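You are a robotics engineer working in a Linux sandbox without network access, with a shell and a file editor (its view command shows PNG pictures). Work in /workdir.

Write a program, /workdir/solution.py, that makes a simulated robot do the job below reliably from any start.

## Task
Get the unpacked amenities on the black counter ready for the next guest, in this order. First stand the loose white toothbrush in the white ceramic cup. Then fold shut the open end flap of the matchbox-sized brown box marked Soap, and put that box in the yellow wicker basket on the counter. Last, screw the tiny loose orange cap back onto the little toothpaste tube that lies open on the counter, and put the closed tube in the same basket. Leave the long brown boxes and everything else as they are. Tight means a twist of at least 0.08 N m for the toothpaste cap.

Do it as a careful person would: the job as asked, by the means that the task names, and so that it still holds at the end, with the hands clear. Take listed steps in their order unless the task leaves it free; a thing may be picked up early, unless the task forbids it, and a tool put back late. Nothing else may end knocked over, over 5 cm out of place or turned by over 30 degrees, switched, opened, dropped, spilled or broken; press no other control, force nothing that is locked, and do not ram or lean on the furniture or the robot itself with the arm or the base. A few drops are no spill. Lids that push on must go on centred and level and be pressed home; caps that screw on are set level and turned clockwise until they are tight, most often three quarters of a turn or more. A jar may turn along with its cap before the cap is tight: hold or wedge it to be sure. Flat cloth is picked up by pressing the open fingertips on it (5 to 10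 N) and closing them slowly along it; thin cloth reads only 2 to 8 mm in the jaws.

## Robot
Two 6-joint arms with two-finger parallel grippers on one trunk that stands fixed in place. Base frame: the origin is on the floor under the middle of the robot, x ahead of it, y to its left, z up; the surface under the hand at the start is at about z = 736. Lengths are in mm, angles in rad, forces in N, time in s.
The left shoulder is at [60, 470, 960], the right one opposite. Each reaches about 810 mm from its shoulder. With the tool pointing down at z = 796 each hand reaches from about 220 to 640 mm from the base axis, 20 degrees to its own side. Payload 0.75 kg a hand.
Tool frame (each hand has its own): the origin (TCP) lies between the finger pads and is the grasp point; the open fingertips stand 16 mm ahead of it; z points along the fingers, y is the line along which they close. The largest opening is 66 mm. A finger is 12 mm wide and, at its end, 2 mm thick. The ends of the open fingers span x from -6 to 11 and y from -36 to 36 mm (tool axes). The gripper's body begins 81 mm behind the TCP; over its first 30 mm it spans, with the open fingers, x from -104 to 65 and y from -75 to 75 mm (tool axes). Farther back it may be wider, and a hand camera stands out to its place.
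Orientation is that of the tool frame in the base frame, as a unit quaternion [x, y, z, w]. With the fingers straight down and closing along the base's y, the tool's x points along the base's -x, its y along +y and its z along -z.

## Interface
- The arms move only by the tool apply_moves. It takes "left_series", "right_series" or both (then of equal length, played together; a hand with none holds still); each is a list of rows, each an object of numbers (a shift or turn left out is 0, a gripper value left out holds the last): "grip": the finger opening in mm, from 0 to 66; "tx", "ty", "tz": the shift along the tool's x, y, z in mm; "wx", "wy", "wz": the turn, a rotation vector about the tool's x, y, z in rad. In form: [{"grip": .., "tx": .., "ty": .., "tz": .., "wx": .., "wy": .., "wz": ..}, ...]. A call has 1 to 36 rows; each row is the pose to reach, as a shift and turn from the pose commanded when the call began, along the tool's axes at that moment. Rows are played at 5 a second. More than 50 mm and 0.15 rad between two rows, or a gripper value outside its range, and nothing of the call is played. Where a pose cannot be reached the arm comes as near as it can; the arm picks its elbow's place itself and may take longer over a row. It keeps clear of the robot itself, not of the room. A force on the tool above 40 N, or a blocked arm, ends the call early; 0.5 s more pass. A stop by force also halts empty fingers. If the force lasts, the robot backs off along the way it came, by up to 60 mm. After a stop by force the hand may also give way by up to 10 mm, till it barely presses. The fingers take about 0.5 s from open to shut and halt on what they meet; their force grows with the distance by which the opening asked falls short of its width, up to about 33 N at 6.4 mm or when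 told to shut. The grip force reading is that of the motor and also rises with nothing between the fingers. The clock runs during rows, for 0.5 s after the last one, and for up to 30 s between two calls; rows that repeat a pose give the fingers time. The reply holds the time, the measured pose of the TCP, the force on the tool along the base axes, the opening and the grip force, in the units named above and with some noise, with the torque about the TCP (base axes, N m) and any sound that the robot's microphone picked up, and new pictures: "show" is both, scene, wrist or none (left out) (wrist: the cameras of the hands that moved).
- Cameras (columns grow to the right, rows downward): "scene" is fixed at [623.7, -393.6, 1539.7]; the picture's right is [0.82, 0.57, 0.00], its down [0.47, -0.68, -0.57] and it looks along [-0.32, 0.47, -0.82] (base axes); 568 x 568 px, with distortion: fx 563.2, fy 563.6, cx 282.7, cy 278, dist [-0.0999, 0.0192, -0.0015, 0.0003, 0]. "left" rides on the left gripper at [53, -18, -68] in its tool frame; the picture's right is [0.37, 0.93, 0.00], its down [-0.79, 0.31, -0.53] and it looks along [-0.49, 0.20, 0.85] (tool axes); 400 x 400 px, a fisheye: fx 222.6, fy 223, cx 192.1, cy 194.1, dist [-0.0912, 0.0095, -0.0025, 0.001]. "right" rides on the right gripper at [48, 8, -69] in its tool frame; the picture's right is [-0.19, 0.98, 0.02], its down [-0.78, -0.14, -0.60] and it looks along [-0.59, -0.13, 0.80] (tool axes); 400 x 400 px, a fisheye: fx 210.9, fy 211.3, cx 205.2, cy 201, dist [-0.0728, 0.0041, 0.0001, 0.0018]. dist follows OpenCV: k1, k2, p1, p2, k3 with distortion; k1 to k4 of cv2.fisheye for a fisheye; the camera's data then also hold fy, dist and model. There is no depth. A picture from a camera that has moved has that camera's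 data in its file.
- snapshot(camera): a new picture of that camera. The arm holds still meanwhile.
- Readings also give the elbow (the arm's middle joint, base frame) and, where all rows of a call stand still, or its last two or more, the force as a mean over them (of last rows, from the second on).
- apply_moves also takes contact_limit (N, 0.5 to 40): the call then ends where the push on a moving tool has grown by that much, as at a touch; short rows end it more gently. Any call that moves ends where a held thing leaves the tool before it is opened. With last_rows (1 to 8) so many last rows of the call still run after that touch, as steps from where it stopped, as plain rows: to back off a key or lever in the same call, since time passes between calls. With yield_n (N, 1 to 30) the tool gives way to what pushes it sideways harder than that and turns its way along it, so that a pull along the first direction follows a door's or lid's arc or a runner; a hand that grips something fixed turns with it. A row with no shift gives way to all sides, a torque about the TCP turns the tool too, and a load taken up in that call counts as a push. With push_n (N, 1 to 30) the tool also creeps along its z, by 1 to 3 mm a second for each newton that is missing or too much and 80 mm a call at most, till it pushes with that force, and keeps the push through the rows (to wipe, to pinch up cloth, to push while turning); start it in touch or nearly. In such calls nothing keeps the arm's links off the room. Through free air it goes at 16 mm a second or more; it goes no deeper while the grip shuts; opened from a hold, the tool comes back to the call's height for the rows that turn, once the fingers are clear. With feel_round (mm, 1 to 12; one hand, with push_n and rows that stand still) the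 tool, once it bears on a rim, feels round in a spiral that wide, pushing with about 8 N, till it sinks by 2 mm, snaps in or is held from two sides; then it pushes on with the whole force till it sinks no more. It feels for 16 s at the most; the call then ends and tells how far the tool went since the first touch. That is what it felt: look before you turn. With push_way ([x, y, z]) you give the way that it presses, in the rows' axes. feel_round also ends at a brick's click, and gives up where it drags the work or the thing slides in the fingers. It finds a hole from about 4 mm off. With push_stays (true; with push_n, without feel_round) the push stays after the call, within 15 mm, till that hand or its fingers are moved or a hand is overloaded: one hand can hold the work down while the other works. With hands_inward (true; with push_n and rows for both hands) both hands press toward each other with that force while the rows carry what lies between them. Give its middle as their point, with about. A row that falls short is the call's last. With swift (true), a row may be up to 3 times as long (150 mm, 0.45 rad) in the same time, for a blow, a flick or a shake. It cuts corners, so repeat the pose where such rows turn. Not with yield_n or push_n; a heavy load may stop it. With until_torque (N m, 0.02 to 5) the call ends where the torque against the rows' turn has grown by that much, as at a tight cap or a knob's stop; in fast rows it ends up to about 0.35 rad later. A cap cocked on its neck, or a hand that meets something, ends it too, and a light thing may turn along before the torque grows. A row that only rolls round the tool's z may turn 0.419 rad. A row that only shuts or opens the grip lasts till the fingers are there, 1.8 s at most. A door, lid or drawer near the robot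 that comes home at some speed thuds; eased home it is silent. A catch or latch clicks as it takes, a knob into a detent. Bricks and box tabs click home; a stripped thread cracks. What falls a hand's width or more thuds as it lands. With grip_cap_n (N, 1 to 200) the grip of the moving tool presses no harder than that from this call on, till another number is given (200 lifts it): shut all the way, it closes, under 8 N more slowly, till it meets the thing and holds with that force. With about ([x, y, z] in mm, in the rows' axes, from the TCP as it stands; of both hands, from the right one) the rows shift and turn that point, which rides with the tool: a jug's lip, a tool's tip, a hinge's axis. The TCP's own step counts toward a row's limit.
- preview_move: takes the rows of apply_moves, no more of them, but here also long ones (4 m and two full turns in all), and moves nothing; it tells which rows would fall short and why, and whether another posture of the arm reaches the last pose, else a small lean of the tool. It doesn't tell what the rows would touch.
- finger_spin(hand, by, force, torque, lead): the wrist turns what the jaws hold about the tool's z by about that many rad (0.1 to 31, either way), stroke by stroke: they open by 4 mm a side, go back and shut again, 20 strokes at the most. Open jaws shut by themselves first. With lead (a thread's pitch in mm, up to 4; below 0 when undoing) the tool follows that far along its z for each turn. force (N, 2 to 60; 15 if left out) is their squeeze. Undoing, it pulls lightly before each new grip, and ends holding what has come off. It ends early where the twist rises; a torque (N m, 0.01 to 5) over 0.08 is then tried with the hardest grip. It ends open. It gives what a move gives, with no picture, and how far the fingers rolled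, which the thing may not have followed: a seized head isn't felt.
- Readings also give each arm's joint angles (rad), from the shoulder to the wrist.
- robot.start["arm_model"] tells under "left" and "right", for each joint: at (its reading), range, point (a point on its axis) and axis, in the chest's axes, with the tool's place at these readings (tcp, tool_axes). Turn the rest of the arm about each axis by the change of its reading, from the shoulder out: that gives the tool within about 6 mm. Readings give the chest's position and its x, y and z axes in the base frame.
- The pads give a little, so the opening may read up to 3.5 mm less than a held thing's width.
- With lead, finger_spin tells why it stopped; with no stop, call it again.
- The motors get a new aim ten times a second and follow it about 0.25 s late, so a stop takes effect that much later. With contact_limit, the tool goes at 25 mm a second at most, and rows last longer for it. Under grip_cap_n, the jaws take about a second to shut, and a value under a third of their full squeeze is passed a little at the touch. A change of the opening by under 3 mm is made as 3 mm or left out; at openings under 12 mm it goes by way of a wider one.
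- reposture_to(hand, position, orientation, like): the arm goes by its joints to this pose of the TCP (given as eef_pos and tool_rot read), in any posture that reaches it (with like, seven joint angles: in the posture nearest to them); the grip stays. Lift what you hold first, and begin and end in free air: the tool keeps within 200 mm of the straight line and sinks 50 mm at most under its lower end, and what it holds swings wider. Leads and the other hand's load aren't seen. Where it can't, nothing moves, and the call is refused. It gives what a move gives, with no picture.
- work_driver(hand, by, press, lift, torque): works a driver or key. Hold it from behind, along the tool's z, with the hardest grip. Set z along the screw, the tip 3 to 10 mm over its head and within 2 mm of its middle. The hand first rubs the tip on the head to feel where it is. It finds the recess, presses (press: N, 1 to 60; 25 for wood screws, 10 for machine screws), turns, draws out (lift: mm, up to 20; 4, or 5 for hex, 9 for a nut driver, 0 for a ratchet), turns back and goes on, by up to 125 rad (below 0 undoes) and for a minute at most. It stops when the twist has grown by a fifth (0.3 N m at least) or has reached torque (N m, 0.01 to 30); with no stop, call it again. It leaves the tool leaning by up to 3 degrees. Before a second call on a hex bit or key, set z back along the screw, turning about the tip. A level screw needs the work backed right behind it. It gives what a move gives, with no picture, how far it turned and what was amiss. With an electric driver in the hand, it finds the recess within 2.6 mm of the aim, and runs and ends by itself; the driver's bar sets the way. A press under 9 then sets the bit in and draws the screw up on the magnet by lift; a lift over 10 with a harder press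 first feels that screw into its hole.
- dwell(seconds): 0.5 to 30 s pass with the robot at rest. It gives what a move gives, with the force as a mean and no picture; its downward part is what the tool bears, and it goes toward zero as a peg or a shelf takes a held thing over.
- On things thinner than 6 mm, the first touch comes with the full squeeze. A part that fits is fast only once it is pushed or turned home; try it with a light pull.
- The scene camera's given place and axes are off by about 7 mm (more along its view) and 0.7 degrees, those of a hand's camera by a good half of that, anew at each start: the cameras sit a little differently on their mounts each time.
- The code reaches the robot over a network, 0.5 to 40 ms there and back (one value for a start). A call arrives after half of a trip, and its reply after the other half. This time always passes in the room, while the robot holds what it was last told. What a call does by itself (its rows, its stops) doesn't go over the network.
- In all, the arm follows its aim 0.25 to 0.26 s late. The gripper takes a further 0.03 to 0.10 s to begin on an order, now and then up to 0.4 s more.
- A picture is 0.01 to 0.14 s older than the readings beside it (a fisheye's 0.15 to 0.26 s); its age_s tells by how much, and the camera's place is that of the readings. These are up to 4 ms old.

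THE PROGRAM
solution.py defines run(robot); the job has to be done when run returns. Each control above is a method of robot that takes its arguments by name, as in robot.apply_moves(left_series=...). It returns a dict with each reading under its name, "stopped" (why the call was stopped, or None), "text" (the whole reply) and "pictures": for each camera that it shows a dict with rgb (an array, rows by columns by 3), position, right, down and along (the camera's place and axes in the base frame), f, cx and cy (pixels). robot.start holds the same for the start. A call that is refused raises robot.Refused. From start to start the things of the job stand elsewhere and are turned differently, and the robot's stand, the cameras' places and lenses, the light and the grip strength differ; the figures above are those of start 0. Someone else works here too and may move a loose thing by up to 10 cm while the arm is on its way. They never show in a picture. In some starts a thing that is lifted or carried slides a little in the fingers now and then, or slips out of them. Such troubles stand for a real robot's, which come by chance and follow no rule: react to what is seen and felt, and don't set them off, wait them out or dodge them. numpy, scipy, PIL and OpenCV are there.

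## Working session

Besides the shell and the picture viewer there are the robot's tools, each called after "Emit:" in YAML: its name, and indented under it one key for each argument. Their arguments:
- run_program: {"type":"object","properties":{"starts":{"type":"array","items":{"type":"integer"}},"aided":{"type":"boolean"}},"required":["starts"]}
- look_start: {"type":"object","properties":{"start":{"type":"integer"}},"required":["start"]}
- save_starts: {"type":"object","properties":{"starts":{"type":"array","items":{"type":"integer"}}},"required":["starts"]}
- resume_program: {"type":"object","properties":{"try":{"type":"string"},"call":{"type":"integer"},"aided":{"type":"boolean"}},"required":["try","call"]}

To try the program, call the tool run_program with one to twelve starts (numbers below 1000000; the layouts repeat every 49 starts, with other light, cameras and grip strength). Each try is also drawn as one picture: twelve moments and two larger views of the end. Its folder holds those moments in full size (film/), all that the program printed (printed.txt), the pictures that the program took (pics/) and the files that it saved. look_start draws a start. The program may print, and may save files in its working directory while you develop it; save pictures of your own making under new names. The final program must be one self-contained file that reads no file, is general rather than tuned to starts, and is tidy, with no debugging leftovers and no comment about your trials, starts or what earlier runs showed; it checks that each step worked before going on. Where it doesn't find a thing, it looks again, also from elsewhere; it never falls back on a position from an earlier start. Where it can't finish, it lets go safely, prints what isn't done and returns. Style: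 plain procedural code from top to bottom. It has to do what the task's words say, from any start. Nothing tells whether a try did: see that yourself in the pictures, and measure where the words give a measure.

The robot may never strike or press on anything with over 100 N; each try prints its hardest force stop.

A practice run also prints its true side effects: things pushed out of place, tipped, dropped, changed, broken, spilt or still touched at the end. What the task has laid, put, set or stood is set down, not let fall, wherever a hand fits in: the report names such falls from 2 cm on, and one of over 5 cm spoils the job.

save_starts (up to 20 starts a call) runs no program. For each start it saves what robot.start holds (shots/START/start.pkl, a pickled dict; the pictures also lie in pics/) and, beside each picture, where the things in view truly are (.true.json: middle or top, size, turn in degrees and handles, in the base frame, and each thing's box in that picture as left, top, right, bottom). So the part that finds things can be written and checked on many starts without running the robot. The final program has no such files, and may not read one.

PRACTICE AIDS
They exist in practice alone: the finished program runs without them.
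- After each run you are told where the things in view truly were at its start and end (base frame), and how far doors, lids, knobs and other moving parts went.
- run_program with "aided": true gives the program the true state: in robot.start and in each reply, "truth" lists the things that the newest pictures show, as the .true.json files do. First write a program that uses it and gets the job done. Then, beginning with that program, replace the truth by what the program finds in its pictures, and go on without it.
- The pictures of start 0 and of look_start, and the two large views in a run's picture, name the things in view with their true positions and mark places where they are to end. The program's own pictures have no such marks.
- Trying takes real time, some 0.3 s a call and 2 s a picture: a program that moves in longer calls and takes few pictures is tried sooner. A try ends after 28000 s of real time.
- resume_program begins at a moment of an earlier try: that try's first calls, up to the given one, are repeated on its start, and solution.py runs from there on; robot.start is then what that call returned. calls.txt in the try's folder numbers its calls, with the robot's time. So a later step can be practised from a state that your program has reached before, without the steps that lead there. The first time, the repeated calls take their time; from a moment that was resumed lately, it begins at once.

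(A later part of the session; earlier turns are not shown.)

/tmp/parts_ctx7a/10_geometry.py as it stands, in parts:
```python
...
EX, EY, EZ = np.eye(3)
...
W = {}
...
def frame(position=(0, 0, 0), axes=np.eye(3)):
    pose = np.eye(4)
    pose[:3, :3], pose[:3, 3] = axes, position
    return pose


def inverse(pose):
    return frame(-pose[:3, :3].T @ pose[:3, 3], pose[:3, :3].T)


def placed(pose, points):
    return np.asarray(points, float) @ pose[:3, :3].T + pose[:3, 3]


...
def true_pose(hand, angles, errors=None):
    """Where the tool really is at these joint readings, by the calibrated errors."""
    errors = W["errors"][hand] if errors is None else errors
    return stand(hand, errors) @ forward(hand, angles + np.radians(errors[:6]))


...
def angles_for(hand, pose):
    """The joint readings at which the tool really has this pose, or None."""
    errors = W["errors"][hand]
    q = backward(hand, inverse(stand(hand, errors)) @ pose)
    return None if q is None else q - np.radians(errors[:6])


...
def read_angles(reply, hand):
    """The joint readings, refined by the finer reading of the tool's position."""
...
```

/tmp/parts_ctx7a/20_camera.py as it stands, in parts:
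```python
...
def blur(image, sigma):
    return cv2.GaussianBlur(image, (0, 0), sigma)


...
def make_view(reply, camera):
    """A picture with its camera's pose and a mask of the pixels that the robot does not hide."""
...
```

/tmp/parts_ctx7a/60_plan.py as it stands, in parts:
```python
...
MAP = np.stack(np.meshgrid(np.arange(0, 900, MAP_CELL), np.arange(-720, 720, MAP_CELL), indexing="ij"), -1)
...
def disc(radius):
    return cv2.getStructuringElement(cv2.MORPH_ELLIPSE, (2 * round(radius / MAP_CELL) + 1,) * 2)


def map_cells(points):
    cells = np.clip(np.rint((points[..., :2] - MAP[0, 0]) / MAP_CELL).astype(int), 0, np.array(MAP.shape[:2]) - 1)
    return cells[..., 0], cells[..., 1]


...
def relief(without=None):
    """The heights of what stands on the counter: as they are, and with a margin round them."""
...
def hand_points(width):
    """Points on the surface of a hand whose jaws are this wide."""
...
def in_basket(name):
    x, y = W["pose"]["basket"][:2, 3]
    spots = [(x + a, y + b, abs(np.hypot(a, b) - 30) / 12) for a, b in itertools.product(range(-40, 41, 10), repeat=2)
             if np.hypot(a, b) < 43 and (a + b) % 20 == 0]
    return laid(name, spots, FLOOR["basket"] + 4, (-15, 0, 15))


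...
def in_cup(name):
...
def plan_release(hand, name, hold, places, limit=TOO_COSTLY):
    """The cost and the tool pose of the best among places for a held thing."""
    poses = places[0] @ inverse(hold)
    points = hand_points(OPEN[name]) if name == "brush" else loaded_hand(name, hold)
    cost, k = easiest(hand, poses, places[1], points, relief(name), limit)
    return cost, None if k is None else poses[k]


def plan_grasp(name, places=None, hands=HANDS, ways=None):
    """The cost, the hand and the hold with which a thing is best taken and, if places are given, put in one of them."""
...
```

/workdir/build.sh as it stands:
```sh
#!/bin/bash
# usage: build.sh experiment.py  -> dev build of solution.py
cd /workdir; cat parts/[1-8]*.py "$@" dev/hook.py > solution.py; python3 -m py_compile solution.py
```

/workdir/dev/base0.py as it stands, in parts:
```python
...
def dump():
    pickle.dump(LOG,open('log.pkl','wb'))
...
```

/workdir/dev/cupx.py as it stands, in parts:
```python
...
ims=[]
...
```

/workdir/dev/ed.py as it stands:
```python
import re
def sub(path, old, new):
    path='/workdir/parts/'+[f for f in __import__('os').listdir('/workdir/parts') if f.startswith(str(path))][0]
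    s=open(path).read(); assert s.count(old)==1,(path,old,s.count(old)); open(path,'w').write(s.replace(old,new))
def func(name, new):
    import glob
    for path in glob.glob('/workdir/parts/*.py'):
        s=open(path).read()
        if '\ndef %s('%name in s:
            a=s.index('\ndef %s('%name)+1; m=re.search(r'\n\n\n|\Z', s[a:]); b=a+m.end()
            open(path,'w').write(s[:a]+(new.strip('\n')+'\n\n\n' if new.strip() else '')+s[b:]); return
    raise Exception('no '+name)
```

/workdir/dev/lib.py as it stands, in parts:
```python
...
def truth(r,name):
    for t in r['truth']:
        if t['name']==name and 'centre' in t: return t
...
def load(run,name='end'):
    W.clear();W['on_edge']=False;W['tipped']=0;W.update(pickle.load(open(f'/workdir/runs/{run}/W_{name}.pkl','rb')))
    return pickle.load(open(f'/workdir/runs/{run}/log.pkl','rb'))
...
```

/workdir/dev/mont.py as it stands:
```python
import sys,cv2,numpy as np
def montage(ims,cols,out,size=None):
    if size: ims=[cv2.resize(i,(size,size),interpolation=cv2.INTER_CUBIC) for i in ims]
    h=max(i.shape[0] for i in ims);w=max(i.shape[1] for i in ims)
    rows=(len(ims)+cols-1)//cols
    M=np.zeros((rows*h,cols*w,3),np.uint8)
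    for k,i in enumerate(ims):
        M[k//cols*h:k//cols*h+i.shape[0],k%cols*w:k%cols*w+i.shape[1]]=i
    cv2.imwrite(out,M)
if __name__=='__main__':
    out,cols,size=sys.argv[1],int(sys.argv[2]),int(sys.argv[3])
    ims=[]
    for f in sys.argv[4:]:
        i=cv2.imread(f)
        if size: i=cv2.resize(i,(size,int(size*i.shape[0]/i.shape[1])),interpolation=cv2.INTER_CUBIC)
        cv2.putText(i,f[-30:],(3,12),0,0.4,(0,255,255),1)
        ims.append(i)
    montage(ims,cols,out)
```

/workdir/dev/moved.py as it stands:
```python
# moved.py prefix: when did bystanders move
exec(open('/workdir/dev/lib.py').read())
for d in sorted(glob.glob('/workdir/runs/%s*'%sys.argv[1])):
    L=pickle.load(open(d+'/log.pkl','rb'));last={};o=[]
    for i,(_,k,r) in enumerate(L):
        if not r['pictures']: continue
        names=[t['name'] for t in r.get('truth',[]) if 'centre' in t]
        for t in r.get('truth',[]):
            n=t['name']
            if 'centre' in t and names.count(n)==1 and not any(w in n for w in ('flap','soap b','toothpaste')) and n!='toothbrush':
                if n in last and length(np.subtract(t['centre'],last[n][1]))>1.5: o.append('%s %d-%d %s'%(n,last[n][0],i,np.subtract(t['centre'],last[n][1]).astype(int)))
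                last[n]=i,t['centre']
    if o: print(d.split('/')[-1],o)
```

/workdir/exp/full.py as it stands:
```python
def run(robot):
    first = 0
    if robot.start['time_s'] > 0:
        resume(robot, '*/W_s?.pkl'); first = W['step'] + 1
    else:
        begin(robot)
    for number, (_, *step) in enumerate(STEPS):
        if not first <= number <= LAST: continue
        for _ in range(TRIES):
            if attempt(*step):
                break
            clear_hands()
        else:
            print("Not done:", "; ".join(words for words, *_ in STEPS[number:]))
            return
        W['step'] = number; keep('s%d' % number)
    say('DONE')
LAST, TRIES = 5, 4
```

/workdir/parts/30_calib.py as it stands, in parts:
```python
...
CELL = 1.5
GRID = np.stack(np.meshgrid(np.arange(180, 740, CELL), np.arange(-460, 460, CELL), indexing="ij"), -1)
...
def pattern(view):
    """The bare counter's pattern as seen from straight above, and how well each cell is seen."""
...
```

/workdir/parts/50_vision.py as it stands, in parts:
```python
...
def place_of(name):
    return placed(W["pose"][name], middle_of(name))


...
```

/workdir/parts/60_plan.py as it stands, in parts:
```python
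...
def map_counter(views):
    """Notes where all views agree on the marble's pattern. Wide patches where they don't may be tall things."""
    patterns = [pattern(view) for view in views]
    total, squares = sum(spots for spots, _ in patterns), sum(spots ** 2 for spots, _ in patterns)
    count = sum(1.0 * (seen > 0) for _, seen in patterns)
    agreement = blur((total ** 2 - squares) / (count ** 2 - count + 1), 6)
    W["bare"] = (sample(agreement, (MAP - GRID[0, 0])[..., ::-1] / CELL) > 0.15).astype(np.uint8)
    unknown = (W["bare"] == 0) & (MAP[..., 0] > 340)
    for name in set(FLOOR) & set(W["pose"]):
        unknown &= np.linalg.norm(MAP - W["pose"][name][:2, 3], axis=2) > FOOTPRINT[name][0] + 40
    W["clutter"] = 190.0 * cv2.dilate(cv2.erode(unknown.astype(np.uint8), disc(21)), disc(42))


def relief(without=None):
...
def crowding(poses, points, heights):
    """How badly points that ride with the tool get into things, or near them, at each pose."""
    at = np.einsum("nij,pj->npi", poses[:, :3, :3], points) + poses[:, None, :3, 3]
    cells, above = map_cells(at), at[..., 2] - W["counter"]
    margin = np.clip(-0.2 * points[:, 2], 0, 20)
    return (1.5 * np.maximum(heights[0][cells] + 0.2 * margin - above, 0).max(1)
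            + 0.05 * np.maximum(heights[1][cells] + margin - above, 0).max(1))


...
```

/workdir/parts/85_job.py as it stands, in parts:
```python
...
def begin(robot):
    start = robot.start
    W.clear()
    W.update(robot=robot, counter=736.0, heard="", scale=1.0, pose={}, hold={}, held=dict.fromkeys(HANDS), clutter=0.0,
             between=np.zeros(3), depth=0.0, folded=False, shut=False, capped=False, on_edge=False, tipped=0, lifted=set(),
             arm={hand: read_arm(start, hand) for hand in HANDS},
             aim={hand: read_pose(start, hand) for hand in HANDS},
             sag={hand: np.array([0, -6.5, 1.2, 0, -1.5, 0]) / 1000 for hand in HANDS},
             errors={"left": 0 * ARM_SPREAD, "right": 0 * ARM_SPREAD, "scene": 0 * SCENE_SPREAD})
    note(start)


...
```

```bash
cd /workdir && cat > /tmp/t.py <<'EOF'
exec(open('/workdir/dev/lib.py').read())
L=load('054_start22','s0');print(W['counter'],truth(L[12][2],'small steel bin'))
b=truth(L[12][2],'small steel bin');c=np.array(b['centre']);top=c[2]+b['size'][2]/2;R=b['size'][0]/2
for i in range(23,34):
    r=L[i][2];P=true_pose('right',read_angles(r,'right'));pts=hand_points(30);Q=placed(P,pts)
    d=np.hypot(np.maximum(np.linalg.norm(Q[:,:2]-c[:2],axis=1)-R,0),np.maximum(Q[:,2]-top,0));k=d.argmin()
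    print(i,P[:3,3].round(),P[:3,2],P[:3,0],'min',d[k].round(),pts[k],Q[k].round(),r['right_wrist_force'],list(r['pictures']))
h=relief()[1];im=cv2.cvtColor(np.clip(h,0,255).astype(np.uint8),cv2.COLOR_GRAY2BGR);im[W['bare']>0,1]=120
i,j=map_cells(c);cv2.circle(im,(int(j),int(i)),int(R/3),(0,0,255))
im=cv2.resize(im[50:,:360],(432,300))
v=[make_view(L[i][2],'scene') for i in (26,)]
cv2.imwrite('/tmp/a.png',np.hstack([im]+[cv2.resize((255*(x['picture']['rgb'][...,::-1]/255)**.6).astype(np.uint8),(300,300)) for x in v]))
EOF
python3 /tmp/t.py
```

```text
741.6504080967759 {'name': 'small steel bin', 'centre': [559.0, -452.0, 832.0], 'size': [170.0, 170.0, 179.0], 'yaw': -45.0, 'tilt': 0, 'foot_top_z': [743.0, 921.0]}
23 [ 361. -191.  816.] [-0.1  -0.33 -0.94] [ 0.27  0.9  -0.35] min 185.0 [-25.  76. -65.] [ 434. -213.  886.] [-0.7, -0.9, -9.6] []
24 [ 550. -171.  981.] [ 0.32  0.77 -0.56] [0.29 0.48 0.83] min 57.0 [-120.   22. -124.] [ 496. -333.  949.] [-3.7, -1.7, 4.4] []
25 [ 580. -193.  979.] [ 0.41  0.76 -0.5 ] [0.29 0.41 0.86] min 33.0 [-120.   22. -124.] [ 512. -347.  936.] [-13.6, -4.4, 2.2] []
26 [ 580. -193.  979.] [ 0.41  0.76 -0.5 ] [0.29 0.41 0.86] min 33.0 [-120.   22. -124.] [ 512. -347.  936.] [-13.5, -3.9, 2.4] ['scene', 'right', 'left']
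27 [ 568. -204.  879.] [ 0.42  0.76 -0.49] [0.28 0.4  0.87] min 6.0 [ -42.   40. -176.] [ 516. -375.  926.] [1.8, 1.5, 5.5] []
28 [ 567. -206.  868.] [ 0.42  0.76 -0.49] [0.28 0.4  0.87] min 2.0 [ -42.   40. -176.] [ 515. -377.  916.] [1.9, 2.4, 4.4] []
29 [ 567. -206.  868.] [ 0.42  0.76 -0.49] [0.28 0.4  0.87] min 2.0 [ -42.   40. -176.] [ 515. -377.  916.] [0.9, -0.4, 0.5] []
30 [ 535. -259.  970.] [ 0.41  0.77 -0.49] [0.28 0.4  0.87] min 13.0 [-120.   22. -124.] [ 469. -414.  925.] [3.2, 1.6, -8.8] []
31 [ 339. -230.  982.] [ 0.27  0.42 -0.87] [-0.95  0.26 -0.17] min 191.0 [-103.  -22.  -93.] [ 408. -314. 1070.] [12.1, 8.2, 1.3] []
32 [ 301. -250. 1007.] [ 0.48  0.32 -0.82] [-0.69 -0.44 -0.58] min 234.0 [ -2.5 -18.   16. ] [ 321. -259.  996.] [9.2, 8.9, 3.2] []
33 [ 301. -250. 1007.] [ 0.48  0.32 -0.82] [-0.69 -0.44 -0.58] min 234.0 [ -2.5 -18.   16. ] [ 321. -259.  996.] [9.3, 8.9, 2.7] ['scene', 'right', 'left']
```

View /tmp/a.png

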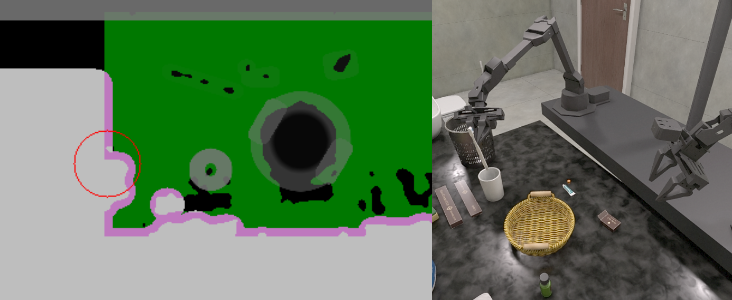

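```bash
cd /workdir && cat > dev/binx.py <<'EOF'
exec(open('/workdir/dev/lib.py').read())
out={}
for d in sorted(glob.glob('runs/0[345]*')):
    run=os.path.basename(d)
    if run[:3] not in ('039','044','045','047','054') or not os.path.exists(d+'/W_s0.pkl'): continue
    L=load(run,'s0')
    b=next((truth(r,'small steel bin') for _,_,r in L if truth(r,'small steel bin')),None)
    patterns = [pattern(view) for view in W['views']]
    total, squares = sum(spots for spots, _ in patterns), sum(spots ** 2 for spots, _ in patterns)
    count = sum(1.0 * (seen > 0) for _, seen in patterns)
    out[run]=(b,total,squares,count,dict(W['pose']))
    if not b: continue
    c=np.array(b['centre']);top=c[2]+b['size'][2]/2;R=b['size'][0]/2;best=(999,0)
    for i,(_,_,r) in enumerate(L):
        Q=placed(true_pose('right',read_angles(r,'right')),hand_points(30))
        best=min(best,(np.hypot(np.maximum(np.linalg.norm(Q[:,:2]-c[:2],axis=1)-R,0),np.maximum(Q[:,2]-top,0)).min(),i))
    print(run[:3]+run[9:].rjust(3),c[:2].astype(int),(c-place_of('cup'))[:2].astype(int),'r%d h%d'%(R,b['size'][2]),'gap %d@%d'%best,end=' | ')
pickle.dump(out,open('/tmp/binx.pkl','wb'))
EOF
python3 dev/binx.py
cat > /tmp/t.py <<'EOF'
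exec(open('/workdir/dev/lib.py').read())
D=pickle.load(open('/tmp/binx.pkl','rb'));ims=[]
for run,(b,total,squares,count,pose) in sorted(((k,v) for k,v in D.items() if v[0]),key=lambda kv:-kv[1][0]['centre'][1])[:16]:
    a=blur((total ** 2 - squares) / (count ** 2 - count + 1), 6)[:,:260]
    im=cv2.applyColorMap(np.clip(a*400,0,255).astype(np.uint8),cv2.COLORMAP_JET)
    c=(np.array(b['centre'][:2])-GRID[0,0])/CELL;cv2.circle(im,(int(c[1]),int(c[0])),int(b['size'][0]/2/CELL),(255,255,255),2)
    im=cv2.resize(im,None,fx=.45,fy=.45);cv2.putText(im,run[9:],(3,12),0,.4,(255,255,255));ims.append(im)
cv2.imwrite('/tmp/a.png',np.vstack([np.hstack(ims[:8]),np.hstack(ims[8:])]))
EOF
python3 /tmp/t.py
```

```text
039 10 [ 653 -489] [  18 -242] r80 h168 gap 38@29 | 039 12 [ 656 -468] [  28 -241] r86 h181 gap 44@28 | 039 16 [ 634 -437] [  23 -270] r83 h175 gap 49@31 | 039  5 [ 593 -353] [ -31 -224] r87 h184 gap 58@29 | 044  0 [ 597 -411] [  31 -248] r76 h160 gap 115@6 | 044  1 [ 609 -485] [  -1 -264] r87 h184 gap 41@28 | 044 11 [ 646 -544] [  29 -240] r79 h167 gap 122@33 | 044 17 [ 684 -459] [  99 -288] r84 h178 gap 104@29 | 044 18 [ 669 -451] [  30 -263] r86 h181 gap 126@27 | 044  2 [ 746 -435] [  99 -287] r88 h186 gap 159@23 | 044 61 [ 656 -468] [  28 -242] r86 h181 gap 43@27 | 044  7 [ 605 -475] [   7 -283] r84 h178 gap 135@23 | 045  0 [ 597 -411] [  31 -249] r76 h160 gap 115@6 | 045 11 [ 646 -544] [  29 -240] r79 h167 gap 124@44 | 045  3 [ 630 -528] [   1 -241] r86 h182 gap 110@26 | 045  4 [ 619 -499] [  58 -255] r76 h160 gap 144@26 | 045  6 [ 578 -412] [  19 -238] r87 h183 gap 87@6 | 045 61 [ 656 -468] [  28 -241] r86 h181 gap 44@28 | 045  8 [ 641 -435] [  52 -237] r88 h186 gap 113@26 | 045  9 [ 629 -505] [  -9 -271] r76 h159 gap 57@28 | 047 13 [ 623 -480] [  87 -232] r79 h166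 gap 147@29 | 047 14 [ 631 -491] [  19 -242] r86 h181 gap 115@28 | 047 15 [ 569 -521] [ -43 -284] r83 h175 gap 127@27 | 047 19 [ 605 -556] [  50 -299] r76 h161 gap 70@29 | 047  6 [ 578 -412] [  19 -237] r87 h183 gap 87@6 | 047 61 [ 656 -468] [  29 -241] r86 h181 gap 43@30 | 054 22 [ 559 -452] [ -13 -257] r85 h179 gap 1@29 | 054 23 [ 639 -571] [  34 -282] r83 h176 gap 143@23 | 054 24 [ 667 -446] [  27 -246] r78 h164 gap 116@27 | 054 25 [ 604 -513] [ -14 -276] r86 h180 gap 132@28 | 054 26 [ 633 -410] [  31 -247] r80 h168 gap 32@28 | 054 27 [ 525 -561] [  -2 -245] r78 h163 gap 117@29 | 054 28 [ 544 -486] [  -3 -249] r87 h183 gap 115@6 | 054 29 [ 654 -479] [  16 -263] r76 h159 gap 53@27 | 054 30 [ 661 -485] [  27 -301] r82 h173 gap 164@26 | 054 31 [ 651 -423] [  30 -248] r88 h185 gap 112@27 | 
```

View /tmp/a.png

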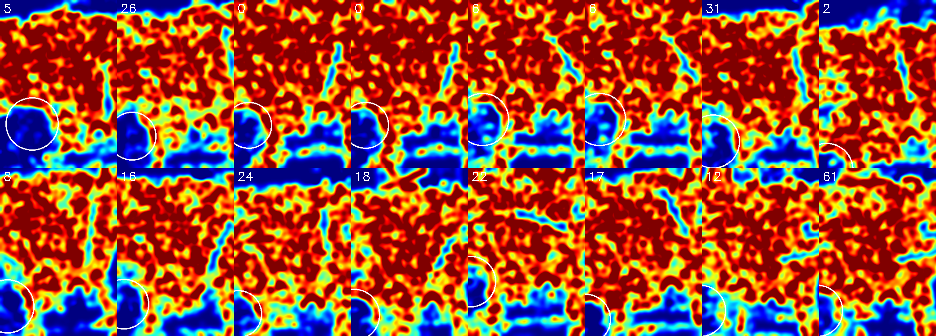

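```bash
cd /workdir && cat > dev/binplan.py <<'EOF'
exec(open('/workdir/dev/lib.py').read())
D=pickle.load(open('/tmp/binx.pkl','rb'));seen=set()
old_crowding=crowding
def mk(wt,r):
    def crowding(poses, points, heights):
        at = np.einsum("nij,pj->npi", poses[:, :3, :3], points) + poses[:, None, :3, 3]
        cells, above = map_cells(at), at[..., 2] - W["counter"]
        return old_crowding(poses,points,heights)+wt*(np.maximum(W['wide'][cells]+20-above,0)*(points[:,2]<-90)).max(1)
    return crowding
for run,(b,*_) in D.items():
    lay=int(run[9:])%49
    if lay in seen: continue
    seen.add(lay)
    W.clear();W.update(on_edge=False,tipped=0,shut=False);W.update(pickle.load(open(f'runs/{run}/W_s0.pkl','rb')))
    if 'brush' not in W['pose'] or 'cup' not in W['pose']: continue
    c=np.array(b['centre']);top=c[2]+b['size'][2]/2;R=b['size'][0]/2;o=''
    for wt,r in ((0,0),(0.1,36)):
        W['wide']=cv2.dilate(W['clutter'],disc(r));crowding=mk(wt,r)
        pl=in_cup('brush');cost,hand,hold=plan_grasp('brush',pl)
        if hand is None: o+=' none';continue
        P=plan_release(hand,'brush',hold,pl)[1]
        Q=np.vstack([placed(p,hand_points(30)) for p in (P,P@frame(-70*EZ))])
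        o+=' %.1f%s/%d'%(cost,hand[0],np.hypot(np.maximum(np.linalg.norm(Q[:,:2]-c[:2],axis=1)-R,0),np.maximum(Q[:,2]-top,0)).min())
    print(lay,o,end=' | ',flush=True)
EOF
python3 dev/binplan.py
```

```text
10  1.7r/32 1.8r/116 | 12  5.0r/41 5.1r/105 | 16  1.8r/124 1.8r/124 | 5  1.9r/55 1.9r/55 | 0  2.8r/124 2.8r/124 | 1  2.3r/124 2.3r/124 | 11  2.1r/143 2.1r/143 | 17  2.1r/101 2.1r/101 | 18  3.9r/127 3.9r/127 | 2  2.3r/96 2.3r/96 | 7  2.5r/136 2.5r/136 | 3  2.5r/111 2.5r/111 | 4  2.8r/143 2.8r/143 | 6  2.5r/98 2.5r/98 | 8  2.2r/27 2.2r/94 | 9  1.7r/141 1.7r/141 | 13  1.5r/61 1.6r/145 | 14  2.0r/113 2.0r/113 | 15  2.5r/126 2.5r/126 | 19  1.5r/96 1.6r/185 | 22  2.1r/101 2.1r/101 | 23  2.5r/148 2.5r/148 | 24  2.2r/25 2.2r/99 | 25  2.1r/39 2.1r/39 | 26  1.7r/112 1.7r/112 | 27  2.0r/150 2.0r/150 | 28  2.5r/143 2.5r/143 | 29  1.8r/142 1.8r/142 | 30  2.2r/91 2.2r/91 | 31  2.9r/18 3.0r/93 | 
```

```bash
cd /workdir && python3 - <<'EOF'
exec(open('dev/ed.py').read())
sub(60,'''disc(21)), disc(42))
''','''disc(21)), disc(42))
    W["berth"] = cv2.dilate(W["clutter"], disc(54))
''')
sub(60,'''            + 0.05 * np.maximum(heights[1][cells] + margin - above, 0).max(1))''','''            + 0.05 * np.maximum(heights[1][cells] + margin - above, 0).max(1)
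            + 0.05 * np.clip(W["berth"][cells] + 40 - above, 0, 60 * (points[:, 2] < -110)).max(1))''')
sub(60,'''"""How badly points that ride with the tool get into things, or near them, at each pose."""''','''"""How badly points that ride with the tool get into things, or near them, at each pose. The wrist keeps a wide berth."""''')
sub(85,'''clutter=0.0,
             between=np.zeros(3), depth=0.0, folded=False, shut=False, capped=False, on_edge=False, tipped=0, lifted=set(),''','''lifted=set(),
             between=np.zeros(3), depth=0.0, folded=False, shut=False, capped=False, on_edge=False, tipped=0,
             clutter=np.zeros(MAP.shape[:2]), berth=np.zeros(MAP.shape[:2]),''')
EOF
cat > dev/binplan.py <<'EOF'
exec(open('/workdir/dev/lib.py').read())
D=pickle.load(open('/tmp/binx.pkl','rb'));seen=set()
for run,(b,*_) in D.items():
    lay=int(run[9:])%49
    if lay in seen: continue
    seen.add(lay)
    W.clear();W.update(on_edge=False,tipped=0,shut=False);W.update(pickle.load(open(f'runs/{run}/W_s0.pkl','rb')))
    if len(W['pose'])<6: continue
    c=np.array(b['centre']);top=c[2]+b['size'][2]/2;R=b['size'][0]/2;o=''
    for wt in (0,1):
        W['berth']=wt*cv2.dilate(W['clutter'],disc(54))
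        pl=in_cup('brush');cost,hand,hold=plan_grasp('brush',pl)
        q=W['angles'][hand];W['angles'][hand]=angles_for(hand,W['pose']['brush']@inverse(hold))
        P=plan_release(hand,'brush',hold,pl)[1];W['angles'][hand]=q
        Q=np.vstack([placed(p,hand_points(30)) for p in (P,P@frame(-70*EZ))])
        o+=' %.1f/%d,%.1f'%(cost,np.hypot(np.maximum(np.linalg.norm(Q[:,:2]-c[:2],axis=1)-R,0),np.maximum(Q[:,2]-top,0)).min(),plan_grasp('box',in_basket('box'))[0])
    print(lay,o,end=' | ',flush=True)
EOF
python3 dev/binplan.py
```

```text
10  1.7/32,7.0 1.8/116,7.0 | 12  5.0/41,7.7 5.1/105,7.7 | 16  1.8/47,3.9 1.8/124,3.9 | 5  1.9/55,2.5 1.9/55,2.5 | 0  2.9/123,2.2 2.9/123,2.2 | 1  2.3/10,7.9 2.3/124,7.9 | 11  2.1/123,25.0 2.1/123,25.0 | 17  2.1/101,1.5 2.2/186,1.5 | 18  4.1/126,6.1 4.1/126,6.1 | 2  2.3/162,4.6 2.3/162,4.6 | 7  3.2/136,3.6 3.2/136,3.6 | 3  2.5/111,5.9 2.5/111,5.9 | 4  2.8/143,18.2 2.8/143,18.2 | 6  2.5/97,2.2 2.6/97,2.2 | 8  2.2/112,4.0 2.2/112,4.0 | 9  1.7/38,6.5 1.7/141,6.5 | 13  1.5/145,3.1 1.6/145,3.1 | 14  2.0/113,4.6 2.0/113,4.6 | 15  3.2/126,25.0 3.2/126,25.0 | 19  1.5/56,4.0 1.6/185,4.0 | 22  2.1/1,1.8 2.1/101,1.8 | 23  2.6/181,6.4 2.6/181,6.4 | 24  2.2/116,3.9 2.2/116,3.9 | 25  2.1/131,3.2 2.2/131,3.2 | 26  1.7/12,2.1 1.7/112,2.1 | 27  2.0/117,8.9 2.0/117,8.9 | 28  2.6/143,3.8 2.6/143,3.8 | 29  1.8/42,6.6 1.8/142,6.6 | 30  2.2/163,4.2 2.3/163,4.2 | 31  2.9/110,1.8 3.0/110,1.8 | 
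```

```bash
cd /workdir && ./build.sh exp/full.py
```

```text
(no output)
```

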